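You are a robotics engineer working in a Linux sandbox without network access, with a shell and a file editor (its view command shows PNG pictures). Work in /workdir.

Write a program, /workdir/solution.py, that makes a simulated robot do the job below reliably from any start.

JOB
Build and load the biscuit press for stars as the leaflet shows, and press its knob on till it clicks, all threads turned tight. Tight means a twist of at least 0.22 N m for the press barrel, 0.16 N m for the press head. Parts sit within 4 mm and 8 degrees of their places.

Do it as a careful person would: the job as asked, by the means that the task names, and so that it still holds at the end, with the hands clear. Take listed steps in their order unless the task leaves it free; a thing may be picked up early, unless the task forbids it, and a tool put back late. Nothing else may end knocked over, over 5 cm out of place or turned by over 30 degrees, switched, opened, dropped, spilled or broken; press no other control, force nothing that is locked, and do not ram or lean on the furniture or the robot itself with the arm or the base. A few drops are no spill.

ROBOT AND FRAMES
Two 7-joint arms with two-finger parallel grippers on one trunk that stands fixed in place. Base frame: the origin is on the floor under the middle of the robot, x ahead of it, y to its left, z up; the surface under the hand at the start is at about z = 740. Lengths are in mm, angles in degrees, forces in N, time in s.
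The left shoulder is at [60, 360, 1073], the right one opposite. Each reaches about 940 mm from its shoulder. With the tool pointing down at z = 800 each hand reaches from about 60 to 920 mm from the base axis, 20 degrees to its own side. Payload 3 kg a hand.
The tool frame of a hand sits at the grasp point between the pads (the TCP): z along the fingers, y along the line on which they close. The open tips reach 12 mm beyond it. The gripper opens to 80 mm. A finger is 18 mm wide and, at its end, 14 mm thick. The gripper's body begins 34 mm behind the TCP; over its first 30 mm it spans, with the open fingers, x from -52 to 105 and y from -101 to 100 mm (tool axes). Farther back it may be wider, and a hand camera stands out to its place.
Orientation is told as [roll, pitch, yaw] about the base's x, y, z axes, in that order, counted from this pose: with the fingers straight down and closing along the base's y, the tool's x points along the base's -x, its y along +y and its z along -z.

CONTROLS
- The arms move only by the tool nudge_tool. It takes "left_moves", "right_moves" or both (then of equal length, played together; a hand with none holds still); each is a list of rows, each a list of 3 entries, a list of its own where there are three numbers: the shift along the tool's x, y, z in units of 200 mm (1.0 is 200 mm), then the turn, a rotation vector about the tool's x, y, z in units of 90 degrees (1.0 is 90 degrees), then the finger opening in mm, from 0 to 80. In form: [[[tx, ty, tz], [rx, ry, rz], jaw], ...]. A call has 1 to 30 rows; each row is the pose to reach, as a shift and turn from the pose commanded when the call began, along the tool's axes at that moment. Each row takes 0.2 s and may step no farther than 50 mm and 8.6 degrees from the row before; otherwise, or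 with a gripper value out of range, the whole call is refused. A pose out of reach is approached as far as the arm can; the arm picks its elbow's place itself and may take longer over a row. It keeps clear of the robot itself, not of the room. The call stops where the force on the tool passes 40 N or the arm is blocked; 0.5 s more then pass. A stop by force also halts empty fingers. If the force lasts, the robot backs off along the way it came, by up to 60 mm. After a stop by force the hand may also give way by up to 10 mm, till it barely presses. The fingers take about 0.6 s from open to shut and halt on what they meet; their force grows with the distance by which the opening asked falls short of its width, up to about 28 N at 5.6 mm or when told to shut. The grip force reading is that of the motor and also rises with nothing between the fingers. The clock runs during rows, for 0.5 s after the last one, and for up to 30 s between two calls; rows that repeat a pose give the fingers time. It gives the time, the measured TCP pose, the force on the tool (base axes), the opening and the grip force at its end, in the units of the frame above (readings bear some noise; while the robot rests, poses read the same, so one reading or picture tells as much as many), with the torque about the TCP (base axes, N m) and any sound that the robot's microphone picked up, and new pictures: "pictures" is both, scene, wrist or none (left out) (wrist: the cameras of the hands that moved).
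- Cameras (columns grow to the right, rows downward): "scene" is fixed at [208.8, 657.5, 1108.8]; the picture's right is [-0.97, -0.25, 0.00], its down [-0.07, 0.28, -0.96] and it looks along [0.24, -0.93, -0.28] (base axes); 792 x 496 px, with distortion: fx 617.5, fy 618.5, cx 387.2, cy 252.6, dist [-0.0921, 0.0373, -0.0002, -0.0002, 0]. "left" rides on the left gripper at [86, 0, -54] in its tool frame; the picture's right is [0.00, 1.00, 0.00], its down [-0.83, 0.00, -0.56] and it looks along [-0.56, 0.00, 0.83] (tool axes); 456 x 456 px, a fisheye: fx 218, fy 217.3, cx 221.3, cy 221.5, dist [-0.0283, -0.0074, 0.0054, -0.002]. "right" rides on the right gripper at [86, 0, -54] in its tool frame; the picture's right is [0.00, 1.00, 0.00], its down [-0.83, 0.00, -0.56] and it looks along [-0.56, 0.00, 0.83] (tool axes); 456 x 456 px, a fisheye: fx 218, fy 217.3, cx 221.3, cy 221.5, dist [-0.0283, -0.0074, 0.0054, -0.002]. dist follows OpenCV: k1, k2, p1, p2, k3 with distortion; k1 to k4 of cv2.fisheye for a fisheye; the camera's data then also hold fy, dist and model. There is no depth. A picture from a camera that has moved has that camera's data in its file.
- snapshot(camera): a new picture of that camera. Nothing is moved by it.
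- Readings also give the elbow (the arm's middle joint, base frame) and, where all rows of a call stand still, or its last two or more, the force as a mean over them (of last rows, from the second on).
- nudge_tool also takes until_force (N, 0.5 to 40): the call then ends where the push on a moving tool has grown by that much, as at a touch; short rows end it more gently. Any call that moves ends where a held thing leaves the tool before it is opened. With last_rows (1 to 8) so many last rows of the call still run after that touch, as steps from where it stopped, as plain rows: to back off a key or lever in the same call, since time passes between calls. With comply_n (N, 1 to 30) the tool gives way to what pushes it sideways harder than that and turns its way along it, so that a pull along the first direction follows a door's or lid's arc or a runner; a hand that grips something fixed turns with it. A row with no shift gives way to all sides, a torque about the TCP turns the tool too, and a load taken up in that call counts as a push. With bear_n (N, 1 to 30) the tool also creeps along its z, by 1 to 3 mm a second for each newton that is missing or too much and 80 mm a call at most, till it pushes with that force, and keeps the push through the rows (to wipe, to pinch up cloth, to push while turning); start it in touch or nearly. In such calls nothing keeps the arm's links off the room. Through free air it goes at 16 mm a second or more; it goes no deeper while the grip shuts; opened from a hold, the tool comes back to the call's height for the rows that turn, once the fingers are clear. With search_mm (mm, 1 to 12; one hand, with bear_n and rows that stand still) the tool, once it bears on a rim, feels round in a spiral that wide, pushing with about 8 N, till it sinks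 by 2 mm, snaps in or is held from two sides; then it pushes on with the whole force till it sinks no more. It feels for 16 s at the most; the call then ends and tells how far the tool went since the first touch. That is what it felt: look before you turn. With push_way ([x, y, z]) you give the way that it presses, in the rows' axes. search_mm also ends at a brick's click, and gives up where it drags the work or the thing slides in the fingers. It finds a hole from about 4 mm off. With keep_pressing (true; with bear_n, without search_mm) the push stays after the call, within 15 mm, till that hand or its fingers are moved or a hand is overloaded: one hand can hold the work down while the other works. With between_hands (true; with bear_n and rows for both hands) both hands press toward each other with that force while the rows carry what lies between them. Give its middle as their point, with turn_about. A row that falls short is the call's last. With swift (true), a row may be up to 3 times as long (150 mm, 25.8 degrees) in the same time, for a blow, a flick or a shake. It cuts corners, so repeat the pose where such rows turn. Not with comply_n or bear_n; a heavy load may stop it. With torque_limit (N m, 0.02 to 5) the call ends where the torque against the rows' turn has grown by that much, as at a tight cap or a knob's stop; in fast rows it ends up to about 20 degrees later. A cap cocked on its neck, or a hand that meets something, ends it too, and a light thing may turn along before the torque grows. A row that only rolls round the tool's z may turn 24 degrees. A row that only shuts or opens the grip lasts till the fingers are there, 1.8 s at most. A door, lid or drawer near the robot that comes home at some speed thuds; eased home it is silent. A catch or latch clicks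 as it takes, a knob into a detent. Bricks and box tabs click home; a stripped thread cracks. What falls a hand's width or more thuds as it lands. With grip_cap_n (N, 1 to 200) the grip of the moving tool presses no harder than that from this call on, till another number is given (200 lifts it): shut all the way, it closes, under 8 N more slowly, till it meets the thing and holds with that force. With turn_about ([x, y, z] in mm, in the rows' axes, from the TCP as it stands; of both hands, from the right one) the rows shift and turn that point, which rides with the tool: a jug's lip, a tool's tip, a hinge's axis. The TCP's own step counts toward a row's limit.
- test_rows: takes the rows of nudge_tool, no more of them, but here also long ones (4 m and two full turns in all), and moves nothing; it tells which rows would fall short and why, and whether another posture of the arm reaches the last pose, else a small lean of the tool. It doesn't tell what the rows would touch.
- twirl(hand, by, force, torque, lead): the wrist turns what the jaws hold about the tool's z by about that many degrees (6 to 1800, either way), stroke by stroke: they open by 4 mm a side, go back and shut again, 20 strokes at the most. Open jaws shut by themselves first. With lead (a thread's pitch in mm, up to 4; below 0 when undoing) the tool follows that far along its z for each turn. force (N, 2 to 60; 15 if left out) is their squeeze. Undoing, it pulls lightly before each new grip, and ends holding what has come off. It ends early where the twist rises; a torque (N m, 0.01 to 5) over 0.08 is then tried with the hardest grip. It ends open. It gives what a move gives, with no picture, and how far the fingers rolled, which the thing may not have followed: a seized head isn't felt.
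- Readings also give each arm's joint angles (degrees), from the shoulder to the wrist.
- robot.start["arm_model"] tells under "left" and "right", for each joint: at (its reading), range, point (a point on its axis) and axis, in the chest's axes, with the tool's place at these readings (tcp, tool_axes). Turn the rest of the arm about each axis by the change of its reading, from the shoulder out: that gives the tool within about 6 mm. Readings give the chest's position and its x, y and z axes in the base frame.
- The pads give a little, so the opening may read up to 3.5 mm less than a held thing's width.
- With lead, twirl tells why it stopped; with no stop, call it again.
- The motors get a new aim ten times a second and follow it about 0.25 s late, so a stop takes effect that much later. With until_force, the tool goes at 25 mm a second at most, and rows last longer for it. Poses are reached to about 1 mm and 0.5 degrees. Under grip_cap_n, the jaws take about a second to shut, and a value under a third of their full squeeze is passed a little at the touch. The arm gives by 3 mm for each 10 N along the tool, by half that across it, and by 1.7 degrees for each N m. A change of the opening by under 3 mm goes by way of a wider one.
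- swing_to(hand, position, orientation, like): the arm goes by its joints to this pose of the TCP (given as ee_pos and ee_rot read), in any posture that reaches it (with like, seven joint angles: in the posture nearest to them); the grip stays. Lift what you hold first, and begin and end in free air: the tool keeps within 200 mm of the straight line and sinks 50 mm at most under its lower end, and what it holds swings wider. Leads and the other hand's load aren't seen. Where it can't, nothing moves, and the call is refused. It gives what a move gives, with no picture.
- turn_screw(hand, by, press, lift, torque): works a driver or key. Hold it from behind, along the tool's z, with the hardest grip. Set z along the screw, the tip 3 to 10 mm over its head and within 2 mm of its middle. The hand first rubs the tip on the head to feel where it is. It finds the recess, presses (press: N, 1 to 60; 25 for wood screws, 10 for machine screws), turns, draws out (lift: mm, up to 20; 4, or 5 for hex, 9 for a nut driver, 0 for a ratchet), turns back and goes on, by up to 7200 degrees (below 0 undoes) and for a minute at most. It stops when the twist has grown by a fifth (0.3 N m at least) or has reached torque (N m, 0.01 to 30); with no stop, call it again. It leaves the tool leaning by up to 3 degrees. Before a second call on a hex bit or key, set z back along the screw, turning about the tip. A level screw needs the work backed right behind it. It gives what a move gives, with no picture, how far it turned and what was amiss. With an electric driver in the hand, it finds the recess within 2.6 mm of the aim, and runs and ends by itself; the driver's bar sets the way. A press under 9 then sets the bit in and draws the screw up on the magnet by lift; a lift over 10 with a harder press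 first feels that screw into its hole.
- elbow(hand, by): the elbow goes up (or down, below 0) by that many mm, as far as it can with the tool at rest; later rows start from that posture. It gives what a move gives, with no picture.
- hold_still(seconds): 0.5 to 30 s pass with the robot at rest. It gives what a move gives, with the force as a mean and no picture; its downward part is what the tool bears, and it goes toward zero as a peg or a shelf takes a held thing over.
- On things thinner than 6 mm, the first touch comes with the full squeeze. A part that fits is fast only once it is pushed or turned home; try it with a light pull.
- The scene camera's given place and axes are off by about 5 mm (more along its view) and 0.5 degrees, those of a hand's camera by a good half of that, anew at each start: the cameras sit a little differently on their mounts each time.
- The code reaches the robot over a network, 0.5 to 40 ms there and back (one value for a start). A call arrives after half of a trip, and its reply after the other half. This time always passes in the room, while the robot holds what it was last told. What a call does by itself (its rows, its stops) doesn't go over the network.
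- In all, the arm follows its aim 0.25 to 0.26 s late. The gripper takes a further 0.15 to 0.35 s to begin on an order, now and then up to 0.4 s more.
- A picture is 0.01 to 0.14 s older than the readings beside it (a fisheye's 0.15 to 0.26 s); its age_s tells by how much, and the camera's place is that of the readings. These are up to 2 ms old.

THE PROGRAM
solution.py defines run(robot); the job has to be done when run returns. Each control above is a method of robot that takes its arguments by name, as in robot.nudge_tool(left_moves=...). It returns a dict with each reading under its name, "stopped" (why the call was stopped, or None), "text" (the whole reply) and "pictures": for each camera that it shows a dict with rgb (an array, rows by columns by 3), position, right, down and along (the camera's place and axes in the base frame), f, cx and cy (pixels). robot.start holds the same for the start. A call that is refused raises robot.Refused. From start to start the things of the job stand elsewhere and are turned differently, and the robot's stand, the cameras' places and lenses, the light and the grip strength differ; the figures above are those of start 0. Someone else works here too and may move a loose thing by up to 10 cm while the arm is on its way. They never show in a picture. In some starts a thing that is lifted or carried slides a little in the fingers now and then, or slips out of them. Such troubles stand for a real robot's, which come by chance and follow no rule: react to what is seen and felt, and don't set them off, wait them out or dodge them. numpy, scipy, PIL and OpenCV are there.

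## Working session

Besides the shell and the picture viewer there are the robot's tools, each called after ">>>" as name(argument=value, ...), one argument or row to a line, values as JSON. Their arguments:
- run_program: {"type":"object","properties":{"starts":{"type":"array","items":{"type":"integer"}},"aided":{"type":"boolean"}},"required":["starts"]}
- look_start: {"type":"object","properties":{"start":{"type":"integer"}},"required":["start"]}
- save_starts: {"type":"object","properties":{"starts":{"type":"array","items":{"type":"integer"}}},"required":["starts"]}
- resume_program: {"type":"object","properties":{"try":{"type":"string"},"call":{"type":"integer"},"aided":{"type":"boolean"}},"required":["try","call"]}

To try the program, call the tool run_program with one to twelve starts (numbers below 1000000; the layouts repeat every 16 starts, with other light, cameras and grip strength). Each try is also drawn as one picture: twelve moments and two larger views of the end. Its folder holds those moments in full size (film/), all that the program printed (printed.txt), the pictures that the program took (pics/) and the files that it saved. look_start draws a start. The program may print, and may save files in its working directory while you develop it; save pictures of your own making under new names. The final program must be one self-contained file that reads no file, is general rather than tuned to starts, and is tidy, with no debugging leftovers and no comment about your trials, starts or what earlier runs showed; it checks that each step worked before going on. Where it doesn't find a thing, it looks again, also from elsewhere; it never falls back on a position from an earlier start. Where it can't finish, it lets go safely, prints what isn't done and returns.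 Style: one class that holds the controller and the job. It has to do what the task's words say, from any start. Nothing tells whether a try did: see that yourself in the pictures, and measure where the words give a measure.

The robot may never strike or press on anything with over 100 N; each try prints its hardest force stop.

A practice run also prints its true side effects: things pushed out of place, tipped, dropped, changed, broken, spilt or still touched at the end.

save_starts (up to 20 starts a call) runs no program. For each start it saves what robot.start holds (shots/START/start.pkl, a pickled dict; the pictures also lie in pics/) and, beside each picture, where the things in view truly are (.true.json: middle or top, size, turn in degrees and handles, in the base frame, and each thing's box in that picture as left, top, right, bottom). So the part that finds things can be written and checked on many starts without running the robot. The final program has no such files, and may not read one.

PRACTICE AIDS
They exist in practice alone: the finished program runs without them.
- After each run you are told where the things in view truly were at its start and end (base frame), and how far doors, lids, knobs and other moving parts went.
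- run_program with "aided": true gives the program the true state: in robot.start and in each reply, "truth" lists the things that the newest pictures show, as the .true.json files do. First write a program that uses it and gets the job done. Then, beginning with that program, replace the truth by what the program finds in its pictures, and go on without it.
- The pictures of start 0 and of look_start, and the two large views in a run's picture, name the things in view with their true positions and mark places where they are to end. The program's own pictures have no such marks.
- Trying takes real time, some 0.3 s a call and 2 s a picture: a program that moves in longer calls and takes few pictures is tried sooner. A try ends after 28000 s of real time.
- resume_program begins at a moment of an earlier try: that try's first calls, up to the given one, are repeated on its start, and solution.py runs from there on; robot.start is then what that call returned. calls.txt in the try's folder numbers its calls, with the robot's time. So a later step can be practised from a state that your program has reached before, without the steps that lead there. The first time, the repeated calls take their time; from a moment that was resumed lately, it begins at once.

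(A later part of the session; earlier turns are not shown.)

```bash
cd /workdir; cat src/50_grip.py
```

```text
    # ------------------------------------------------------------ planning grips

    def gripped(self, name, height, depth, slant):
        """A part in tool axes, as it sits in a grip."""
        axis = self.turn([0, -slant, 0]) @ -UP
        return self.part(name, depth * UP + (self.length(name) / 2 - height) * axis, axis)

    def grip_width(self, load):
        """The widest piece of a part that lies between the pads."""
        pads = np.array(list(product((-8, 0, 8), [0], (-8, 0, 11))))
        heights = (pads - self.along(load, 0)) @ load.axis
        return 2 * max((radius for radius, bottom, top, _ in SHAPES[load.name].pieces
                        if bottom < heights.max() and top > heights.min()), default=0)

    def holding(self, load, part, azimuth):
        """The pose at which a hand's load is where a part is, for one azimuth or many."""
        upright = self.turn(self.swing(TOOL_DOWN @ load.axis, UP)) @ TOOL_DOWN
        axes = self.turn(self.swing(UP, part.axis)) @ self.turn(np.multiply.outer(np.add(azimuth, 180), UP)) @ upright
        return part.centre - axes @ load.centre, axes

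    def best_hold(self, hand, load, part, width, solids, above=40, azimuths=range(0, 360, 10)):
        """The best pose to hold a part in, with room to come and go, and its cost."""
        positions, axes = self.holding(load, part, azimuths)
        ways = np.array([positions + offset for offset in (0, -22 * axes[..., 2], -50 * axes[..., 2], above * UP)])
        margins = self.margins(hand, ways, axes).min(0) * (positions[:, 2] - 200 * axes[:, 2, 2] > TABLE + 50)
        home = self.aim(180 + self.bearing(hand, part.centre), 0)
        costs = np.maximum(35 - margins, 0) + 0.03 * self.angle(axes[..., 1], home[:, 1])
        best = Record(cost=np.inf)
        for index in np.argsort(costs):
            way = [(position, axes[index]) for position in ways[:, index]]
            if margins[index] > 10 and costs[index] < best.cost and self.clearance(hand, way[:1], width, solids) > 0.5:
                gaps = self.gaps(hand, way, width, solids)
                cost = costs[index] + 40 * np.exp(-gaps / 6).sum()
                if gaps.min() > 0.5 and cost < best.cost:
                    best = Record(cost=cost, hand=hand, load=load, part=part, width=width, azimuth=azimuths[index])
        return best

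    def plan_pick(self, part, onward, near_hand):
        """The best grip on a part from which the hand can go on; onward(hand, load) gives the cost of that."""
        shape, best = SHAPES[part.name], Record(cost=np.inf)
        ends = [part] + [self.part(part.name, part.centre, -part.axis)] * ('dough' in part.name)
        options = [(8 * rank + 0.2 * abs(slant - shape.slant) + max(-45 - slant, 0) + 5 * (hand != near_hand),
                    hand, grip, slant, end)
                   for (rank, grip), slant, hand, end in product(enumerate(shape.grips), range(-165, 181, 15), HANDS, ends)
                   if abs(self.angle(end.axis, UP) - abs(slant)) < 62 and (slant % 180 == 0 or 'disc' not in part.name)]
        for cost, hand, grip, slant, end in sorted(options, key=lambda option: option[0]):
            if cost >= best.cost:
                break
            load, solids = self.gripped(part.name, *grip, slant), self.obstacles(hand, parked=True)
            holds = [self.best_hold(hand, load, end, min(self.grip_width(load) + room, OPEN), solids) for room in (22, 12)]
            hold = min(holds, key=lambda hold: hold.cost)
            if cost + hold.cost < best.cost:
                hold.cost += cost + onward(hand, load)
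                best = min(best, hold, key=lambda hold: hold.cost)
        return best

    def in_press(self, name, height):
        """A part on the press's axis, with its foot at a height over the press's."""
        base = self.parts[self.base]
        return self.standing(name, base.centre, self.ground(base.centre) + height)

    def plan_insert(self, hand, load):
        seat = SEATS[load.name]
        return self.best_hold(hand, load, self.in_press(load.name, seat.entered + 0.5), self.grip_width(load) + 12,
                              self.obstacles(hand, load.name, True), seat.mouth - seat.entered + 28)

    def ground(self, place):
        """The height of what lies under a place."""
        return BOARD if self.distance(self.room, np.array([*place[:2], BOARD - 2])) < 0 else TABLE

    def free_places(self, name, near):
        """Places on the bare table with room round them, the best first."""
        places = GRID[::5, ::5].reshape(-1, 2)
        places = places[((places > self.table[0] + 70) & (places < self.table[1] - 70)).all(1)]
        points = np.c_[places, np.full(len(places), TABLE + 8)]
        room = np.minimum(self.distance(self.rivals(name), points) - 15, self.distance(self.room[1:], points))
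        cost = np.linalg.norm(places - near[:2], axis=1) - 3 * np.minimum(room, 70)
        return [places[index] for index in np.argsort(cost) if room[index] > 40]

    def plan_rest(self, hand, load, away=None):
        """Where and how to set a load down: upright if it can be, in reach of both hands, and away from a part."""
        solids = self.obstacles(hand, load.name, True)
        places = [place for place in self.free_places(load.name, MIDDLE)
                  if not away or np.linalg.norm(place - away.centre[:2]) > 190]
        for tilt in SHAPES[load.name].tilts:
            for place in places[:12:4]:
                parts = [part for part in self.resting(load.name, place) if abs(self.angle(part.axis, UP) - tilt) < 1]
                for part in parts[::max(len(parts) // 4, 1)]:
                    part.centre += 4 * UP
                    hold = self.best_hold(hand, load, part, self.grip_width(load) + 12, solids)
                    if hold.cost < np.inf:
                        hold.cost += 2 * tilt
                        return hold
        return Record(cost=np.inf)

    # ------------------------------------------------------------ handling

    def grasp(self, hold, views=()):
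        """Come in along the fingers, with a last look on the way, and shut them on a part."""
        hand, load, part = hold.hand, hold.load, hold.part
        position, axes = self.holding(load, part, hold.azimuth)
        self.jaws[hand] = hold.width
        self.travel(hand, position - 50 * axes[:, 2], axes)
        view = self.look(hand)
        play, lean = ((3, 3, 0.01), 0.01) if part.axis[2] == 1 else (3, 3)
        part = self.fit([part], [*views, view], play, lean, reaches=(5, 3, 2, 2))[0]
        if self.shows(view, part) < 0.15:
            raise LookupError(f'the {part.name} is no longer where it was')
        position, axes = self.holding(load, part, hold.azimuth)
        self.settle(hand, position - 50 * axes[:, 2], axes, 1.5)
        if self.move(hand, position - 2 * axes[:, 2], axes, 5, until_force=5):
            self.awkward[hand].append((position, axes))
            raise LookupError(f'the fingers met something on the way to the {part.name}')
        self.settle(hand, position, axes)
        position, axes = self.pose(hand)
        self.set_jaws(hand, SHUT)
        if not -4 < self.reading(hand, 'width') - self.grip_width(load) < 2:
            raise LookupError(f'the fingers did not get hold of the {part.name}')
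        found = self.relative(part, position, axes)
        return self.part(part.name, found.centre * [1, 0, 1], found.axis * [1, 0, 1])

    def steady(self, part):
        """A part that is seen to stand upright on a level support does so exactly."""
        foot = self.lowest(part)
        supports = [self.ground(part.centre)] + [DISC_RACK] * ('disc' in part.name)
        level = min(supports, key=lambda height: abs(height - foot))
        axis = part.axis * (np.sign(part.axis[2]) if self.two_ended(part.name) else 1)
        if self.angle(axis, UP) < 7 and abs(self.along(self.part(part.name, part.centre), 0)[2] - level) < 3:
            return self.standing(part.name, part.centre, level)
        return part

    def lift(self, hold, views=()):
        self.park(self.other(hold.hand))
        self.held[hold.hand] = self.grasp(hold, views)
        del self.parts[hold.part.name]
        self.shift(hold.hand, 30 * UP, 10)

    def check_load(self, hand):
        """Take a view and follow the load if it has slid between the pads: a little any way, or far downwards."""
        view, load, fits = self.look(hand), self.held[hand], []
        down = self.unit(-view.axes[2] * [1, 0, 1])
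        slides = [*product(np.arange(-7.5, 8, 2.5), repeat=2), *product((-2.5, 0, 2.5), np.arange(10, 23, 2.5))]
        for aside, sunk in slides:
            guess = self.part(load.name, load.centre + np.cross([0, aside, 0], down) + sunk * down, load.axis)
            seen = self.fit([self.moved(guess, view.position, view.axes)], [view.load], (0.6, 0.4, 0.6), 0.5,
                            view.axes, (4, 3, 2))[0]
            slid = self.relative(seen, view.position, view.axes)
            fits.append((seen.match - 0.03 * min(np.linalg.norm(slid.centre - load.centre), 4), slid))
        score, slid = max(fits, key=lambda fit: fit[0])
        print('       slid', slid.centre - load.centre, round(score, 2))  # dev
        if score > 0.15:
            self.held[hand] = self.part(load.name, slid.centre, load.axis)
        return view

    def lower(self, hand, part, azimuth, force=3):
        """Lower the load towards where a part is until it touches. Returns the height of its foot."""
        self.move(hand, *self.holding(self.held[hand], part, azimuth), 1.5, until_force=force)
        return self.along(self.load(hand), 0)[2]

    def release(self, hand):
        """Open the fingers a little and draw them back."""
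        if self.held[hand]:
            self.parts[self.held[hand].name] = self.steady(self.load(hand))
        self.held[hand] = None
        if self.jaws[hand] == SHUT:
            self.set_jaws(hand, min(self.reading(hand, 'width') + 13, OPEN))
        self.shift(hand, -50 * self.pose(hand)[1][:, 2], 10)

    def set_down(self, hand, hold=None):
        """Set the load down on a free place; if it cannot be made to stand there, just as it is."""
        hold, load = hold or self.plan_rest(hand, self.held[hand]), self.load(hand)
        if hold.cost < np.inf:
            position, axes = self.holding(self.held[hand], hold.part, hold.azimuth)
            self.travel(hand, position + 35 * UP, axes)
            self.check_load(hand)
            position, axes = self.holding(self.held[hand], hold.part, hold.azimuth)
            self.settle(hand, position + 25 * UP, axes, 1)
        else:
            position, axes = self.pose(hand)
            self.travel(hand, position + [*self.free_places(load.name, load.centre)[0] - load.centre[:2], 30], axes)
        self.shift(hand, (TABLE - 8 - self.lowest(self.load(hand))) * UP, 1.75, until_force=3)
        self.release(hand)

    def hand_over(self, giver):
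        """Pass a part that is held by its foot's side to the other hand, top first. Returns that hand."""
        taker, load = self.other(giver), self.held[giver]
        part = self.part(load.name, MEETING_PLACE, [0, HANDS[taker], 0])
        hold = self.best_hold(giver, load, part, OPEN, self.obstacles(giver, load.name), 0)
        if hold.cost < np.inf:
            self.travel(giver, *self.holding(load, part, hold.azimuth))
            self.check_load(giver)
            load = self.gripped(load.name, *SHAPES[load.name].grips[0], 0)
            hold = self.best_hold(taker, load, self.load(giver), OPEN, self.obstacles(taker), 0)
        if hold.cost == np.inf:
            raise LookupError(f'the {load.name} cannot be passed on')
        self.held[taker], self.held[giver] = self.grasp(hold), None
        self.release(giver)
        self.park(giver)
        return taker

    def insert(self, hand):
        """Lower the load into its seat. If it lands on the rim, look again and feel for the opening in a ring."""
        name, seat = self.held[hand].name, SEATS[self.held[hand].name]
        rings = [[radius * self.level(azimuth) for azimuth in range(0, 360, step)]
                 for radius, step in ((0, 360), (1.1, 60), (2.2, 30))]
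        for offsets in (rings[0], rings[0] + rings[1], rings[2]):
            hold = self.hover(hand)
            floor = self.ground(hold.part.centre)
            self.travel(hand, *self.holding(self.held[hand], self.in_press(name, seat.mouth + 28), hold.azimuth))
            if self.lower(hand, self.in_press(name, seat.mouth + 5), hold.azimuth) > floor + seat.mouth + 10:
                raise LookupError(f'the {name} hangs lower than it seems to')
            landed = floor + seat.mouth + 2
            for place in hold.part.centre + offsets:
                self.settle(hand, *self.holding(self.held[hand], self.standing(name, place, landed + 2), hold.azimuth), 0.3)
                landed = self.lower(hand, self.standing(name, place, floor + seat.rest - 4), hold.azimuth)
                tips_on_rim = seat.inner and self.pose(hand)[0][2] - FINGERTIP < floor + seat.mouth + 1.6
                if landed < floor + seat.entered or tips_on_rim:
                    return
                self.shift(hand, 3 * UP)
            self.shift(hand, (floor + seat.mouth + 25 - landed) * UP, 10)
        raise LookupError(f'the {name} does not go in')

    def hover(self, hand):
        """Hold the load beside the press's mouth and see where both are. Returns the hold for putting it in."""
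        name, seat = self.held[hand].name, SEATS[self.held[hand].name]
        for _ in range(3):
            hold = self.plan_insert(hand, self.held[hand])
            if hold.cost == np.inf:
                break
            self.travel(hand, *self.vantage(hand, *self.holding(hold.load, self.in_press(name, seat.mouth + 28), hold.azimuth)))
            if self.sight_press([self.check_load(hand)]):
                hold.part = self.in_press(name, seat.rest)
                return hold
            self.note(self.steady(self.locate(self.base, hand)[0]))
        raise LookupError(f'the {name} cannot be lined up with the press')

    def vantage(self, hand, position, axes):
        """The nearest pose to a given one from which the camera sees the press past the load."""
        view, load, guide, ranked = self.last_view[hand], self.held[hand], self.guides()[0], []
        free = self.free_pixels(view, self.reading(hand, 'width'))
        free = free * self.mask(view, self.solids(self.moved(load, view.position, view.axes)))
        for radius, azimuth, rise in product((40, 70, 100, 140), range(0, 360, 30), (0, 40)):
            place = position + radius * self.level(azimuth) + rise * UP
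            points = self.outline(guide, place + axes @ view.axes.T @ (view.eye - view.position), 4)[0]
            pixels = self.project(view, view.position + (points - place) @ axes @ view.axes.T)
            aside = np.abs(pixels.mean(0) - np.array(free.shape) / 2)
            ranked.append((radius + rise + 600 * (1 - self.sample(free, pixels).mean()) + aside @ [0.6, 0.2], place))
        solids = self.obstacles(hand)
        for _, place in sorted(ranked, key=lambda entry: entry[0]):
            if self.margin(hand, [(place, axes)]) > 10 and self.clearance(hand, [(place, axes)], 60, solids, load) > 20:
                return place, axes
        return position, axes
```

```bash
cd /workdir; cat src/60_screw.py src/70_job.py src/90_run.py
```

```text
    # ------------------------------------------------------------ screwing

    def sweep(self, load, part, solids):
        """The widest range of azimuths through which the right hand can turn a part."""
        first, best = None, (0, 0)
        for azimuth in np.arange(20, 380, 5) + self.bearing('right', part.centre):
            pose = self.holding(load, part, azimuth)
            free = self.margin('right', [pose]) > 18 and self.clearance('right', [pose], OPEN, solids) > 2
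            first = (azimuth if first is None else first) if free else None
            if free and azimuth - first > best[1] - best[0]:
                best = first, azimuth
        spare = max(best[1] - best[0] - 130, 0) / 2
        return best[0] + spare, best[1] - spare

    def plan_brace(self, body, height, solids):
        """A level grip of the left hand round the press."""
        holds = (self.best_hold('left', self.gripped('body', height, 4, slant), body, OPEN, solids, 0, (-85, -75))
                 for slant in (88, 75))
        return min(holds, key=lambda hold: hold.cost)

    def workplace(self):
        """The nearest place where the press can stand while one hand holds it and the other turns its head."""
        here = self.parts[self.base].centre
        solids = self.room + [solid for name in ('knob', 'cross disc', 'bar disc') if name in self.parts
                              for solid in self.solids(self.parts[name])]
        roomy = self.distance(self.rivals(self.base) + self.room[1:], np.array([*here[:2], TABLE + 8])) > 40
        for place in [here[:2]] * int(roomy) + self.free_places(self.base, here)[:150]:
            body = self.standing('body', place, TABLE)
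            brace = self.plan_brace(body, 82, solids)
            if brace.cost < 25:
                arm = self.arm_solids('left', *self.holding(brace.load, body, brace.azimuth), 50)
                low, high = self.sweep(self.turning_grip('head'), self.standing('head', place, TABLE + 112), solids + arm)
                if high - low >= 60:
                    return body
        raise RuntimeError('there is no room to work on the press')

    def plan_in_air(self, place):
        """How the left hand holds the ring, as low over a place as it can, and the right hand's range there."""
        solids = self.obstacles('left', parked=True)
        for height in (70, 100, 130, 160):
            brace = self.plan_brace(self.standing('body', place, TABLE + height), 12, solids)
            if brace.cost < 25:
                arm = self.arm_solids('left', *self.holding(brace.load, brace.part, brace.azimuth), OPEN)
                low, high = self.sweep(self.held['right'], brace.part, self.obstacles('right', parked=True) + arm)
                if high - low >= 30:
                    return brace, (low, high)
        raise LookupError('the hands cannot both get at the press')

    def turning_grip(self, name):
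        return self.gripped(name, *SHAPES[name].grips[0], 43 * (name == 'head'))

    def azimuth(self, near):
        """The right hand's azimuth, told in the turn nearest to another."""
        across = self.pose('right')[1][:, 1]
        return near + (np.degrees(np.arctan2(across[1], across[0])) + 270 - near) % 360 - 180

    def twist(self):
        """The clockwise twist between the hands: the lesser of what the two wrists feel."""
        return min(-side * self.reading(hand, 'moment')[2] for hand, side in HANDS.items())

    def stroke(self, part, start, end, step, **options):
        """Turn what the right hand grips along the thread. Returns how far it went."""
        load = self.relative(part, *self.pose('right'))
        angles = np.linspace(0, start - end, int(np.ceil((start - end) / step)) + 1)[1:]
        self.nudge('right', [(part.centre - PITCH * angle / 360 * UP - spin @ self.pose('right')[1] @ load.centre,
                              spin @ self.pose('right')[1]) for angle in angles for spin in [self.turn(-angle * UP)]],
                   **options)
        return start - self.azimuth(end)

    def regrip(self, load, part, azimuth):
        """Open the right hand, take it round the part to an azimuth and shut it again."""
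        carried, self.held['right'] = self.held['right'], None
        self.set_jaws('right', OPEN)
        start = self.azimuth(azimuth - 90)
        way = [self.holding(load, part, between) for between in np.linspace(start, azimuth, int(abs(azimuth - start) / 7) + 2)]
        self.nudge('right', self.line(self.pose('right'), way[0]) + way[1:])
        self.settle('right', *way[-1], 0.6)
        self.set_jaws('right', SHUT)
        self.held['right'] = carried and load
        if not -4 < self.reading('right', 'width') - self.grip_width(load) < 2:
            raise LookupError(f'the fingers lost the {part.name}')

    def take_to_turn(self, part):
        """Grip a part of the press with the right hand at the start of a stroke. Returns the strokes' range."""
        load = self.turning_grip(part.name)
        low, high = self.sweep(load, part, self.obstacles('right'))
        if high - low < 30:
            raise LookupError(f'there is no room to turn the {part.name}')
        gripped = self.grasp(Record(hand='right', load=load, part=part, width=OPEN, azimuth=high))
        part.centre[:2] = self.moved(gripped, *self.pose('right')).centre[:2]
        return low, high

    def run_down(self, barrel):
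        """Screw the barrel into the ring, which the table holds still while the hand presses on it."""
        low, high = self.take_to_turn(barrel)
        turned, home = 0, self.in_press('barrel', SEATS['barrel'].home).centre[2]
        while turned < 760:
            if turned:
                self.regrip(self.turning_grip('barrel'), barrel, high)
            self.bear(10)
            start = self.pose('right')[0]
            angle = self.stroke(barrel, high, low, 8)
            self.shift('right', (start - self.pose('right')[0]) * [1, 1, 0])
            turned += max(angle, 20)
            barrel.centre[2] = max(barrel.centre[2] - PITCH * angle / 360, home)

    def bear(self, force):
        for _ in range(5):
            missing = force - self.reading('right', 'contact_force')[2]
            if missing < 1.5:
                break
            self.shift('right', -min(0.4 * missing, 3) * UP)

    def tighten(self, part, twist, low, high, push, seated):
        """Turn a part with the right hand, against the left, until it is tight. Returns how far it turned.

        Long strokes end where the twist rises; from there it goes on by small steps.
        """
        turned, steps, firm = 0, 12 * seated, 0
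        for _ in range(120):
            if self.azimuth((low + high) / 2) < low + 4:
                self.regrip(self.turning_grip(part.name), part, high)
                self.bear(push)
            now = self.azimuth((low + high) / 2)
            if steps or self.twist() > 0.12:
                angle, steps = self.stroke(part, now, now - 1.5, 1), max(steps - 1, 0)
                firm += self.twist() >= 0.8 * twist
                if self.twist() >= twist or firm == 5:
                    return turned + angle
            else:
                angle = self.stroke(part, now, low, 4, torque_limit=0.14)
                steps = 8 * bool(self.state['stopped'])
            turned += angle
            part.centre[2] -= PITCH * angle / 360
            if turned > 1000:
                break
        raise LookupError(f'the {part.name} does not get tight')

    # ------------------------------------------------------------ the job

    def find_press(self, hand):
        """Two views of the press. It is sought anew if it has been moved, and stood up if it has fallen."""
        for _ in range(3):
            if self.base in self.parts:
                top = max((self.parts[name] for name in self.together(self.base)), key=lambda part: part.centre[2])
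                views = self.close_views(hand, top)
                if self.sight_press(views):
                    return views
            base, views = self.locate(self.base, hand)
            if self.note(self.steady(base)).axis[2] < 0.9:
                self.rearrange(base, views)
        raise LookupError('the press does not stand as it should')

    def inspect(self, name, hand):
        """Look at the press. Returns whether a part sits in it; if not, the part counts as lost."""
        self.parts[name] = self.in_press(name, SEATS[name].rest)
        self.lost[name] = self.parts[name]
        views = self.find_press(self.nearest_hand(self.parts[name].centre, hand))
        if self.shows_inside(name, views) if SEATS[name].inner else self.height_on_top(name, views) < SEATS[name].rest + 3:
            del self.lost[name]
        if name in self.lost or name.endswith(('disc', 'dough')):
            del self.parts[name]
        return name not in self.lost

    def shows_inside(self, name, views):
        """Whether a part's colour fills the press when seen from above, and shows no higher than its seat from aside."""
        seat, part = SEATS[name], self.in_press(name, SEATS[name].rest)
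        above = self.look_at(views[0].hand, self.along(part, seat.mouth - seat.rest), (86, 0, 60))
        face = self.along(part, SHAPES[name].pieces[0][2]) + [16 * self.level(azimuth) for azimuth in range(0, 360, 15)]
        colour = self.evidence(above, SHAPES[name].hues + ['dark'] * (name == 'piston'))
        _, seen = self.slide(part, views, np.outer(np.arange(0, seat.mouth - seat.rest + 8, 2), UP))
        print('       inside %.2f %.0f' % (self.sample(colour, self.project(above, face)).mean(), seen.centre[2] - part.centre[2]))  # dev
        return self.sample(colour, self.project(above, face)).mean() > 0.55 and (
            name == 'piston' or seen.centre[2] < part.centre[2] + 8)

    def height_on_top(self, name, views):
        """How high a part's foot is over the press's; infinite unless it is seen to sit there, straight."""
        seat = SEATS[name]
        fits = [self.fit([self.in_press(name, height)], views, 4, 6, reaches=(4, 3, 2, 2))[0]
                for height in (seat.rest, seat.home)]
        seen = max(fits, key=lambda part: part.match)
        *aside, height = seen.centre - self.in_press(name, 0).centre
        print('       on top', np.round(aside, 1), round(height - seat.home, 1), round(self.angle(seen.axis, UP)), round(seen.match, 2))  # dev
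        straight = seen.match > 0.25 and np.hypot(*aside) < 4 and self.angle(seen.axis, UP) < 8
        return height if straight and height > seat.home - 3 else np.inf

    def measure(self, name):
        """Look at the press and note how far a threaded part has gone down. Returns the height of its foot."""
        height = self.height_on_top(name, self.find_press('right'))
        if name in self.parts:
            self.parts[name] = self.in_press(name, np.clip(height, SEATS[name].home, SEATS[name].rest))
        return height

    def fetch(self, name):
        """Pick a part up so that it can go into the press, if need be after making room. Returns the hand."""
        shape = SHAPES[name]
        for _ in range(4):
            part, views = self.locate(name)
            part = self.note(self.steady(part))
            hold = self.plan_pick(part, lambda hand, load: self.plan_insert(hand, load).cost, views[0].hand)
            if hold.cost < np.inf:
                self.lift(hold, views)
                return hold.hand
            usual = self.gripped(name, *shape.grips[0], shape.slant)
            if min(self.plan_insert(hand, usual).cost for hand in HANDS) == np.inf:
                part, views = self.locate(self.base)
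            self.rearrange(part, views)
        raise LookupError(f'the {name} cannot be taken in a fit grip')

    def rearrange(self, part, views):
        """Stand a part up on a free place or, if no hand can get at it, take one of its neighbours away."""
        press = [name for name in self.together(self.base) if name != part.name or name == self.base]
        loose = [name for name in self.parts if name in SEATS and name not in press or press == [name]]
        spans = {name: np.linalg.norm(self.parts[name].centre - part.centre) for name in loose}
        for name in sorted((name for name in loose if spans[name] < 170), key=spans.get):
            mover, seeing = (part, views) if name == part.name else self.locate(name)
            rest = partial(self.plan_rest, away=None if mover is part else part)
            capsized = mover.axis[2] < -0.5 and not self.two_ended(name)
            hold = self.plan_pick(self.steady(mover), lambda hand, load: self.angle(load.axis, UP) if capsized else
                                  rest(hand, load).cost, seeing[0].hand)
            if hold.cost < np.inf:
                self.lift(hold, seeing)
                hand = self.hand_over(hold.hand) if capsized else hold.hand
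                return self.set_down(hand, rest(hand, self.held[hand]))
        raise LookupError(f'no hand can get at the {part.name}')

    def add(self, name):
        """Put a part into the press, unless it has dropped right in."""
        if self.base in self.lost:
            self.find_press('right')
        last_seen = self.lost.get(name) or self.parts.get(name)
        if self.troubles and last_seen and self.on_axis(last_seen, 40) and self.inspect(name, 'right'):
            return
        hand = self.fetch(name)
        self.insert(hand)
        if name == 'knob':
            self.press_home(hand)
        self.shift(hand, 0.7 * UP)
        self.release(hand)
        if not self.inspect(name, hand):
            raise LookupError(f'the {name} is not in its place')

    def press_home(self, hand):
        """Push the knob down until it clicks."""
        for _ in range(16):
            if any(sound in str(self.state.get('heard')) for sound in ('snap', 'click')):
                return
            if self.reading(hand, 'contact_force')[2] > 28:
                break
            self.shift(hand, -1.5 * UP, 0.75)
        raise LookupError('the knob does not click')

    def screw_barrel(self):
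        """Run the barrel down on the table, then tighten it in the air, where the left hand can get at the ring."""
        if self.troubles:
            self.measure('barrel')
        self.park('left')
        if self.base == 'ring':
            self.run_down(self.parts['barrel'])
            place = self.parts.pop('ring').centre
            self.parts['body'], self.base = self.standing('body', place, self.ground(place)), 'body'
            del self.parts['barrel']
        else:
            self.take_to_turn(self.parts['body'])
        station = self.workplace()
        self.held['right'] = self.turning_grip('body')
        del self.parts['body']
        self.shift('right', 30 * UP, 10)
        brace, (low, high) = self.plan_in_air(station.centre)
        self.travel('right', *self.holding(self.held['right'], brace.part, high))
        self.check_load('right')
        self.settle('right', *self.holding(self.held['right'], brace.part, high))
        self.grasp(brace)
        self.tighten(brace.part, TWISTS['barrel'], low, high, 0, True)
        self.release('left')
        self.park('left')
        self.set_down('right', Record(cost=0, part=station, azimuth=self.azimuth(high)))
        self.note(station)
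        if SEATS['barrel'].home + 3.5 < self.measure('barrel') < np.inf:
            raise LookupError('the barrel is not right down')

    def screw_head(self):
        """Hold the barrel with the left hand and turn the head tight with the right."""
        if self.troubles:
            self.measure('head')
        self.park('right')
        brace = self.plan_brace(self.parts['body'], 82, self.obstacles('left'))
        if brace.cost == np.inf:
            raise RuntimeError('the left hand cannot get at the press')
        self.grasp(brace)
        low, high = self.take_to_turn(self.parts['head'])
        self.bear(4)
        self.tighten(self.parts['head'], TWISTS['head'], low, high, 4, False)
        self.release('right')
        self.release('left')
        if self.measure('head') > SEATS['head'].home + 2.5:
            raise LookupError('the head is not right down')

    def empty_hands(self):
        """Let go of what the hands grip, and set down what they carry."""
        for hand in HANDS:
            if not self.held[hand] and self.pose(hand)[0][2] < 1000:
                self.release(hand)
        for hand in HANDS:
            if self.held[hand]:
                self.park(self.other(hand))
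                if self.awkward[hand]:
                    self.park(hand)
                self.set_down(hand)

    def withdraw(self):
        self.empty_hands()
        for hand in HANDS:
            self.park(hand)

    def attempt(self, step):
        """Do a step; if it goes wrong, begin it again with empty hands. Returns whether it got done."""
        self.awkward = {hand: [] for hand in HANDS}
        for self.troubles in range(10):
            try:
                if self.troubles:
                    self.empty_hands()
                step()
                return True
            except (LookupError, ValueError, self.robot.Refused) as trouble:
                print(f'Trying again: {trouble}')
            except RuntimeError as trouble:
                print(f'Giving up: {trouble}')
                break
        return False

    def work(self):
        """Do the steps in the leaflet's order, and leave the hands empty and clear."""
        steps = [('look the table over', self.take_stock)]
        for name in SEATS:
            steps.append((f'put the {name} on', partial(self.add, name)))
            if name in TWISTS:
                steps.append((f'screw the {name} tight', self.screw_barrel if name == 'barrel' else self.screw_head))
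        while steps and self.attempt(steps[0][1]):
            steps.pop(0)
        self.attempt(self.withdraw)
        if steps:
            print('Not done:', ', '.join(words for words, _ in steps))


def run(robot):
    BiscuitPress(robot).work()
```

```bash
cd /workdir; head -30 /tmp/top.txt; for s in 129 130 135 136 138 143; do echo == $s; grep -nE 'DROP|RESULT|Trying|Giving|hand_over|rearrange' runs/035_start$s/log.txt | cut -c1-130; done
```

```text
top - 04:41:35 up 11:17,  0 users,  load average: 4.54, 1.42, 0.61
Tasks: 128 total, 5 running, 123 sleep, 0 d-sleep, 0 stopped, 0 zombie
%Cpu(s): 97.7 us,  2.3 sy,  0.0 ni,  0.0 id,  0.0 wa,  0.0 hi,  0.0 si,  0.0 st 
MiB Mem :   3984.8 total,   1767.0 free,   1911.5 used,    540.6 buff/cache     
MiB Swap:      0.0 total,      0.0 free,      0.0 used.   2073.2 avail Mem 

  PID USER      PR  NI    VIRT    RES    SHR S  %CPU  %MEM     TIME+ COMMAND
 7962 agent     20   0  552372 171200  51892 R  98.4   4.2   0:02.74 python3.13
 7931 agent     20   0  551516 170760  52008 R  34.4   4.2   0:11.92 python3.13
 7950 agent     20   0  551388 170676  52084 R  29.5   4.2   0:11.57 python3.13
 7978 agent     20   0  550504 169364  50980 R  29.5   4.2   0:02.02 python3.13
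    1 root      10 -10   82740  26184  10096 S   0.0   0.6   2:30.47 process_a+
top - 04:43:36 up 11:19,  0 users,  load average: 7.27, 3.50, 1.48
Tasks: 128 total, 4 running, 124 sleep, 0 d-sleep, 0 stopped, 0 zombie
%Cpu(s):100.0 us,  0.0 sy,  0.0 ni,  0.0 id,  0.0 wa,  0.0 hi,  0.0 si,  0.0 st 
MiB Mem :   3984.8 total,   1147.8 free,   2553.0 used,    518.4 buff/cache     
MiB Swap:      0.0 total,      0.0 free,      0.0 used.   1431.8 avail Mem 

  PID USER      PR  NI    VIRT    RES    SHR S  %CPU  %MEM     TIME+ COMMAND
 7902 agent     20   0  590124 210380  52412 R  89.1   5.2   0:31.26 python3.13
 7986 agent     20   0  614000 234004  52400 R  59.4   5.7   0:25.46 python3.13
 7970 agent     20   0  623384 243500  52456 R  54.5   6.0   0:25.44 python3.13
 5431 root      20   0       0      0      0 I   5.0   0.0   1:05.55 kdamond.0
 7947 agent     20   0   18832  15124   8716 S   5.0   0.4   0:00.58 python3.13
top - 04:45:36 up 11:21,  0 users,  load average: 3.67, 3.45, 1.71
Tasks: 126 total, 2 running, 124 sleep, 0 d-sleep, 0 stopped, 0 zombie
%Cpu(s): 51.3 us,  0.0 sy,  0.0 ni, 48.7 id,  0.0 wa,  0.0 hi,  0.0 si,  0.0 st 
MiB Mem :   3984.8 total,   1225.0 free,   2484.9 used,    509.4 buff/cache     
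MiB Swap:      0.0 total,      0.0 free,      0.0 used.   1499.8 avail Mem 

== 129
7:   DROP star disc [565.8  49.9 815.1]
8:Trying again: the star disc was let fall
16:   DROP star disc [554.7  75.4 823.1]
17:Trying again: the star disc was let fall
31:RESULT star d ok
36:   DROP barrel [608.9  48.2 859.8]
37:Trying again: the barrel was let fall
42:   DROP barrel [610.3  53.2 851. ]
43:Trying again: the barrel was let fall
55:RESULT barrel ok
61:   DROP green dough [555.5  10.2 895.2]
62:Trying again: the green dough was let fall
74:RESULT green  ok
80:   DROP piston [506.6  30.8 944.6]
81:Trying again: the piston was let fall
87:   DROP piston [584.7  -2.8 939.7]
88:Trying again: the piston was let fall
92: 343   641 rearrange 
108:RESULT piston ok
114:   DROP head [574.7  10.1 955.2]
115:Trying again: the head was let fall
121:   DROP head [545.  -21.9 942.6]
122:Trying again: the head was let fall
126:Giving up: the head is nowhere to be seen
127:RESULT head FAIL
132:   DROP knob [550.3 -14.2 942.3]
133:Trying again: the knob was let fall
139:   DROP knob [549.7 -17.4 922.1]
140:Trying again: the knob was let fall
145:Trying again: the fingers met something on the way to the knob
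149:Trying again: the fingers met something on the way to the knob
153:Trying again: the fingers met something on the way to the knob
157: 612  1219 rearrange 
166:Trying again: the right arm was stopped in row 5 (right hand): the arm was blocked (forearm on something outside); the command
168:Trying again: the right arm was stopped in row 2 (right hand): the arm was blocked (forearm on something outside); the command
170:Trying again: the right arm was stopped in row 2 (right hand): the arm was blocked (forearm on something outside); the command
172:Trying again: the right arm was stopped in row 2 (right hand): the arm was blocked (forearm on something outside); the command
174:Trying again: the right arm was stopped in row 3 (right hand): the arm was blocked (forearm on something outside); the command
175:RESULT knob FAIL
177:Trying again: the right arm was stopped in row 2 (right hand): the arm was blocked (forearm on something outside); the command
179:Trying again: the right arm was stopped in row 6 (right hand): the arm was blocked (forearm on something outside); the command
181:Trying again: the right arm was stopped in row 2 (right hand): the arm was blocked (forearm on something outside); the command
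183:Trying again: the right arm was stopped in row 2 (right hand): the arm was blocked (forearm on something outside); the command
185:Trying again: the right arm was stopped in row 2 (right hand): the arm was blocked (forearm on something outside); the command
187:Trying again: the right arm was stopped in row 3 (right hand): the arm was blocked (forearm on something outside); the command
189:Trying again: the right arm was stopped in row 2 (right hand): the arm was blocked (forearm on something outside); the command
191:Trying again: the right arm was stopped in row 2 (right hand): the arm was blocked (forearm on something outside); the command
193:Trying again: the right arm was stopped in row 2 (right hand): the arm was blocked (forearm on something outside); the command
195:Trying again: the right arm was stopped in row 2 (right hand): the arm was blocked (forearm on something outside); the command
== 130
7:   DROP star disc [650.5 -37.  816.8]
8:Trying again: the star disc was let fall
12:Trying again: the fingers met something on the way to the star disc
17:   DROP star disc [667.8 -69.6 808.3]
18:Trying again: the star disc was let fall
23:Trying again: the right arm was stopped in row 1 (right hand): the force on the tool passed its limit at 40 N (the readings are
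37:RESULT star d ok
41: 168   301 rearrange 
50:   DROP barrel [ 578.5 -186.2  855.7]
51:Trying again: the barrel was let fall
56:   DROP barrel [ 581.9 -198.2  863.2]
57:Trying again: the barrel was let fall
69:RESULT barrel ok
75:   DROP green dough [622.1 240.3 925.9]
76:Trying again: the green dough was let fall
88:RESULT green  ok
93:   DROP piston [ 679.5 -286.4  866.1]
94:Trying again: the piston was let fall
99:   DROP piston [ 737.6 -217.8  921.9]
100:Trying again: the piston was let fall
112:RESULT piston ok
118:   DROP head [ 541.5 -141.3  885.7]
119:Trying again: the head was let fall
124:   DROP head [ 680.3 -216.3  971. ]
125:Trying again: the head was let fall
129:Giving up: the head is nowhere to be seen
130:RESULT head FAIL
136:   DROP knob [ 673.7 -199.2  938.2]
137:Trying again: the knob was let fall
141: 518   991 rearrange 
144: 529  1026 hand_over 
147:Trying again: the knob is no longer where it was
153:Trying again: the knob slipped out of the fingers
158:   DROP knob [ 556.1 -172.4  835.6]
159:Trying again: the knob was let fall
171:RESULT knob ok
== 135
7:   DROP star disc [ 629.8 -119.8  794. ]
8:Trying again: the star disc was let fall
16:   DROP star disc [627.7 -78.4 822.9]
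17:Trying again: the star disc was let fall
31:RESULT star d ok
36:   DROP barrel [ 591.9 -150.9  848.7]
37:Trying again: the barrel was let fall
54:RESULT barrel ok
64:   DROP body [ 592.4 -123.7  854.5]
65:Trying again: the body was let fall
85:RESULT body ok
90:   DROP green dough [588.5 -12.7 889.1]
91:Trying again: the green dough was let fall
103:RESULT green  ok
109:   DROP piston [ 579.7 -205.6  954.3]
110:Trying again: the piston was let fall
115:   DROP piston [ 646.6 -265.6  883.8]
116:Trying again: the piston was let fall
128:RESULT piston ok
132:Trying again: the head is no longer where it was
138:   DROP head [ 626.3 -151.4  948.5]
139:Trying again: the head was let fall
146:Trying again: the head slipped out of the fingers
148:Giving up: the head is nowhere to be seen
149:RESULT head FAIL
154:   DROP knob [ 603.6 -421.4  854.8]
155:Trying again: the knob was let fall
161:   DROP knob [ 572.6 -238.3  912.8]
162:Trying again: the knob was let fall
174:RESULT knob ok
== 136
7:   DROP star disc [593.7  76.6 815.8]
8:Trying again: the star disc was let fall
13:   DROP star disc [587.9  41.9 815.8]
14:Trying again: the star disc was let fall
28:RESULT star d ok
33:   DROP barrel [664.6   3.6 887. ]
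34:Trying again: the barrel was let fall
39:   DROP barrel [663.4   4.8 886.5]
40:Trying again: the barrel was let fall
53:RESULT barrel ok
58:   DROP green dough [721.   48.6 850.1]
59:Trying again: the green dough was let fall
71:RESULT green  ok
77:   DROP piston [662.7   3.3 941.3]
78:Trying again: the piston was let fall
84:   DROP piston [663.    3.2 942. ]
85:Trying again: the piston was let fall
97:RESULT piston ok
102:   DROP head [ 549.  -402.3  836.3]
103:Trying again: the head was let fall
108:   DROP head [ 552.6 -431.   825.7]
109:Trying again: the head was let fall
121:RESULT head ok
126:   DROP knob [657.7 -90.9 904.2]
127:Trying again: the knob was let fall
131: 465   901 rearrange 
134: 473   923 hand_over 
137:Trying again: the knob is no longer where it was
144: 500   978 rearrange 
147: 510  1022 hand_over 
150:Trying again: the knob is no longer where it was
157: 533  1072 rearrange 
160: 544  1116 hand_over 
163:Trying again: the knob is no longer where it was
170: 572  1175 rearrange 
173: 583  1219 hand_over 
176:Trying again: the knob is no longer where it was
183: 607  1270 rearrange 
186: 618  1312 hand_over 
189:Trying again: the knob is no longer where it was
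193:Giving up: dev: enough
194:RESULT knob FAIL
== 138
8:   DROP star disc [707.3 -59.7 838.9]
9:Trying again: the star disc was let fall
14:   DROP star disc [729.3 -69.9 822. ]
15:Trying again: the star disc was let fall
32:RESULT star d ok
37:   DROP barrel [ 743.5 -100.2  884.1]
38:Trying again: the barrel was let fall
55:RESULT barrel ok
66:   DROP body [707.3 -99.9 855.9]
67:Trying again: the body was let fall
87:RESULT body ok
93:   DROP green dough [698.3 -37.8 927.4]
94:Trying again: the green dough was let fall
106:RESULT green  ok
112:   DROP piston [ 564.4 -159.5  945.2]
113:Trying again: the piston was let fall
118:   DROP piston [591.4 -96.7 865.8]
119:Trying again: the piston was let fall
131:RESULT piston ok
136:   DROP head [ 744.3 -117.1  971.8]
137:Trying again: the head was let fall
142:Trying again: the fingers met something on the way to the head
146:Trying again: the fingers met something on the way to the head
150:Trying again: the fingers met something on the way to the head
154:Trying again: the fingers met something on the way to the head
160:   DROP head [ 724.8 -136.8 1008.2]
161:Trying again: the head was let fall
162:Giving up: dev: enough
163:RESULT head FAIL
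168:   DROP knob [ 590.2 -206.2  846. ]
169:Trying again: the knob was let fall
174:   DROP knob [ 607.1 -189.7  871.6]
175:Trying again: the knob was let fall
179: 611  1223 rearrange 
182: 624  1274 hand_over 
185:Trying again: the knob is no longer where it was
192: 649  1328 rearrange 
195: 663  1377 hand_over 
198:Trying again: the knob is no longer where it was
205: 689  1429 rearrange 
208: 703  1480 hand_over 
211:Trying again: the knob is no longer where it was
218: 731  1533 rearrange 
221: 741  1580 hand_over 
224:Trying again: the knob is no longer where it was
228:Giving up: dev: enough
229:RESULT knob FAIL
== 143
7:   DROP star disc [ 441.4 -132.7  798.5]
8:Trying again: the star disc was let fall
13:   DROP star disc [452.  -96.9 838. ]
14:Trying again: the star disc was let fall
31:RESULT star d ok
36:   DROP barrel [ 551.7 -328.3  874.9]
37:Trying again: the barrel was let fall
42: 193   351 rearrange 
60:RESULT barrel ok
70:   DROP body [423.6 -98.1 859.9]
71:Trying again: the body was let fall
90:RESULT body ok
96:   DROP green dough [566.1 -31.9 878. ]
97:Trying again: the green dough was let fall
109:RESULT green  ok
115:   DROP piston [ 417.8 -139.7  943.8]
116:Trying again: the piston was let fall
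121:   DROP piston [ 487.  -186.4  794.2]
122:Trying again: the piston was let fall
134:RESULT piston ok
139:   DROP head [ 526.6 -298.7  831.5]
140:Trying again: the head was let fall
145:   DROP head [ 517.7 -268.8  851.7]
146:Trying again: the head was let fall
158:RESULT head ok
163:   DROP knob [ 492.5 -121.9  901.6]
164:Trying again: the knob was let fall
169:   DROP knob [ 514.3 -131.2  856.1]
170:Trying again: the knob was let fall
174: 624  1215 rearrange 
177: 633  1258 hand_over 
180:Trying again: the knob is no longer where it was
187: 661  1311 rearrange 
190: 673  1355 hand_over 
193:Trying again: the knob is no longer where it was
200: 698  1403 rearrange 
203: 710  1447 hand_over 
206:Trying again: the knob is no longer where it was
213: 733  1494 rearrange 
216: 742  1535 hand_over 
219:Trying again: the knob is no longer where it was
223:Giving up: dev: enough
224:RESULT knob FAIL
```

```bash
cd /workdir; sed -n 126,150p runs/035_start136/log.txt | cut -c1-200; cat dev/v.py; cat dev/s1.py; ls runs/035_start136
```

```text
   DROP knob [657.7 -90.9 904.2]
Trying again: the knob was let fall
 457   891 add KNOB
 465   901   locate knob [ 762.5 -142.   754.3] m0.48 [ 0.5 -1.  -0.7] t179/180
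 465   901   plan_pick none
 465   901 rearrange 
 465   901   plan_pick right c76 az90 slant180 w58
 472   922   grasp right c76 az90 slant180 w58 w34.8
 473   923 hand_over 
       slid [-0.2  0.2 -0.6] 0.64
 477   931   check_load load [-0.3  0.5  0.8] t90/91
Trying again: the knob is no longer where it was
 483   944 set_down 
       slid [-5.3  0.4  5.8] 0.17
 487   957   check_load load [ 0.3  0.9 -8.7] t125/124
 495   969 add KNOB
 500   978   locate knob [722.6 -52.7 754.1] m0.45 [ 0.6 -0.7 -0.9] t179/180
 500   978   plan_pick none
 500   978 rearrange 
 500   978   plan_pick right c78 az80 slant180 w58
 509  1020   grasp right c78 az80 slant180 w58 w34.7
 510  1022 hand_over 
       slid [-0.6 -0.  -1. ] 0.6
 513  1028   check_load load [-0.4  0.   0.6] t90/92
Trying again: the knob is no longer where it was
"""v.py run start  n1 n2 ... : list views or draw them"""
from off import *
R=G['Record']
def get(run,st): return load(f'/workdir/runs/{run}_start{st}/data.pkl')
def restore(D,d):
    b=new(); b.mount=d['mount']
    for h in ('left','right'): view(b,[e for e in D if e['hand']==h][0])
    b.parts={n:R(**p) for n,p in d['parts'].items()}
    return b
def V(b,d):
    v=view(b,d)
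    if d['held']:
        v.held=b.moved(R(**d['held']),v.position,v.axes); v.load=R(**vars(v)); v.free=v.free*b.mask(v,b.solids(v.held))
    return v
if __name__=='__main__':
    D=get(*sys.argv[1:3])
    if len(sys.argv)==3: print(' '.join('%d:%s%s'%(d['n'],d['tag'].split('/')[-1],d['hand'][0].upper()) for d in D))
    else:
        ims=[]
        for a in sys.argv[3:]:
            n,*name=a.split(':'); d=[d for d in D if d['n']==int(n)][0]; b=restore(D,d); v=V(b,d)
            if not name: ims.append(np.clip(v.picture['rgb']*1.3,0,255).astype(np.uint8)); continue
            size=int(name[1]) if len(name)>1 else 152; name=name[0].replace('_',' ')
            if name=='held': ims.append(draw(b,v.load,[v.held],size=size,scale=456//size))
            else: ims.append(draw(b,v,[b.parts[name[1:]] if name[0]=='@' else true(b,v.truth[name])],size=size,scale=456//size))
        sheet(ims,'/tmp/o.png',3)
from v import *
def scene(run,st,n,_c={}):
    if (run,st) not in _c:
        _c.clear(); D=get(run,st); b=new(); b.map_room([view(b,d) for d in D[:8]]); _c[run,st]=D,b
    D,b=_c[run,st]; d=[d for d in D if d['n']==n][0]; b.mount=d['mount']
    b.parts={k:R(**p) for k,p in d['parts'].items()}
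    if 'body' in b.parts: b.base='body'
    else: b.base='ring'
    return D,b
if __name__=='__main__':
  for run,st,ns,name in (('033',5,(402,404),'head'),('033',5,(449,451),'head'),('033',7,(348,350),'piston'),('033',7,(381,383),'piston')):
    D,b=scene(run,st,ns[0]); vs=[V(b,d) for d in D if d['n'] in ns]
    f=b.fit
    def fit(parts,*a,**k):
        o=f(parts,*a,**k); g,p=parts[0],o[0]
        print('  guess',g.centre,g.axis*10,'->',p.centre,p.axis*10,'t%.0f m%.2f'%(b.angle(p.axis,UP),p.match),'gap %.1f'%b.distance(b.room,b.surface_points(b.solids(p),5)).min()); return o
    b.fit=fit
    print(name,vs[0].truth[name]['centre'],vs[0].truth[name]['tilt']); t=time.time()
    p=b.search(name,vs,b.parts[name].centre); print(p.centre,p.match,time.time()-t); del b.fit
calls.txt
data.pkl
film
film.png
log.txt
pics
printed.txt
solution.py
```

```bash
cd /workdir; sed -n 108,177p runs/035_start129/log.txt | cut -c1-260
```

```text
RESULT piston ok
 396   781 add HEAD
 401   789   locate head [ 487.4 -315.1  758.1] m0.70 [-0.6  1.9 -0.9] t11/12
 401   789   plan_pick right c30 az270 slant30 w80
 412   814   grasp right c30 az270 slant30 w80 w56.7
   !! 414 heard: thud
   DROP head [574.7  10.1 955.2]
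Trying again: the head was let fall
 417   823 add HEAD
 425   833   locate head [537.4 -33.2 753.1] m0.58 [-0.6  0.8  0.1] t1/0
 425   833   plan_pick right c78 az120 slant15 w80
 437   860   grasp right c78 az120 slant15 w80 w56.6
   !! 439 heard: thud
   DROP head [545.  -21.9 942.6]
Trying again: the head was let fall
 442   870 add HEAD
 446   876 survey 
 475   918 survey 
Giving up: the head is nowhere to be seen
RESULT head FAIL
 506   965 add KNOB
 510   970   locate knob [656.3 -44.6 755.3] m0.55 [-0.7  1.4  0.3] t2/0
 510   970   plan_pick right c17 az230 slant0 w58
 516  1008   grasp right c17 az230 slant0 w58 w34.6
   DROP knob [550.3 -14.2 942.3]
Trying again: the knob was let fall
 521  1016 add KNOB
 529  1026   locate knob [605.7 -31.5 755.2] m0.53 [-1.3  1.5  0.2] t2/0
 529  1026   plan_pick right c35 az140 slant0 w58
 539  1068   grasp right c35 az140 slant0 w58 w34.7
   !! 541 heard: thud
   DROP knob [549.7 -17.4 922.1]
Trying again: the knob was let fall
 544  1076 add KNOB
 548  1081 survey 
 575  1128   locate knob [708.9  75.6 757.9] m0.32 [-2.1 -0.4  1.9] t70/70
 575  1128   plan_pick left c111 az60 slant90 w48
Trying again: the fingers met something on the way to the knob
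 581  1147 add KNOB
 586  1156   locate knob [709.6  76.  757.2] m0.40 [-1.4  0.   1.2] t69/70
 586  1156   plan_pick left c140 az60 slant90 w48
Trying again: the fingers met something on the way to the knob
 592  1175 add KNOB
 597  1184   locate knob [709.5  76.  757.1] m0.37 [-1.5  0.   1.1] t68/70
 597  1184   plan_pick right c147 az240 slant-75 w48
Trying again: the fingers met something on the way to the knob
 605  1206 add KNOB
 612  1219   locate knob [709.7  75.9 756.9] m0.41 [-1.3 -0.1  0.9] t70/70
 612  1219   plan_pick none
 612  1219 rearrange 
 612  1219   plan_pick none
 616  1238   locate piston [561.9 135.7 752.2] m0.40 [-0.1 -0.3 -0.8] t102/102
 616  1238   plan_pick right c137 az270 slant90 w34
 629  1277   grasp right c137 az270 slant90 w34 w10.2
 630  1278 set_down 
       slid [ 0.2 -0.4  0.1] 0.08
 643  1299   check_load load [-0.6 -1.2 -0.1] t0/1
   !! 647 short right 24 0 [ 700.  -246.4  792.9] [-10.1, 89.6, -129.8] [-16.1, 52.4, 11.2, 106.8, 106.3, 74.5, 17.7] stopped in row 5 (right hand): the arm was blocked (forearm on something outside); the commanded pose is now the measure
Trying again: the right arm was stopped in row 5 (right hand): the arm was blocked (forearm on something outside); the commanded pose is now the measured one
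   !! 648 short right 49 0 [ 697.2 -246.1  791.9] [-6.5, 89.5, -125.8] [-16.1, 52.3, 11.1, 107.0, 105.9, 74.6, 17.6] stopped in row 2 (right hand): the arm was blocked (forearm on something outside); the commanded pose is now the measure
Trying again: the right arm was stopped in row 2 (right hand): the arm was blocked (forearm on something outside); the commanded pose is now the measured one
   !! 649 short right 50 0 [ 694.7 -245.   791.8] [-6.3, 89.4, -125.3] [-16.1, 52.2, 11.1, 107.4, 105.7, 74.7, 17.5] stopped in row 2 (right hand): the arm was blocked (forearm on something outside); the commanded pose is now the measure
Trying again: the right arm was stopped in row 2 (right hand): the arm was blocked (forearm on something outside); the commanded pose is now the measured one
   !! 650 short right 49 0 [ 692.8 -244.7  792.2] [-2.4, 89.4, -121.2] [-16.2, 52.0, 11.1, 107.6, 105.4, 74.8, 17.4] stopped in row 2 (right hand): the arm was blocked (forearm on something outside); the commanded pose is now the measure
Trying again: the right arm was stopped in row 2 (right hand): the arm was blocked (forearm on something outside); the commanded pose is now the measured one
   !! 651 short right 49 1 [ 689.4 -244.   791.8] [8.9, 89.3, -109.2] [-16.2, 51.8, 11.0, 108.0, 104.9, 75.1, 17.3] stopped in row 3 (right hand): the arm was blocked (forearm on something outside); the commanded pose is now the measure
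Trying again: the right arm was stopped in row 3 (right hand): the arm was blocked (forearm on something outside); the commanded pose is now the measured one
RESULT knob FAIL
   !! 652 short right 50 1 [ 686.  -242.9  791.4] [5.7, 89.2, -111.9] [-13.4, 51.2, 8.0, 108.6, 105.9, 77.0, 17.6] stopped in row 2 (right hand): the arm was blocked (forearm on something outside); the commanded pose is now the measure
Trying again: the right arm was stopped in row 2 (right hand): the arm was blocked (forearm on something outside); the commanded pose is now the measured one
```

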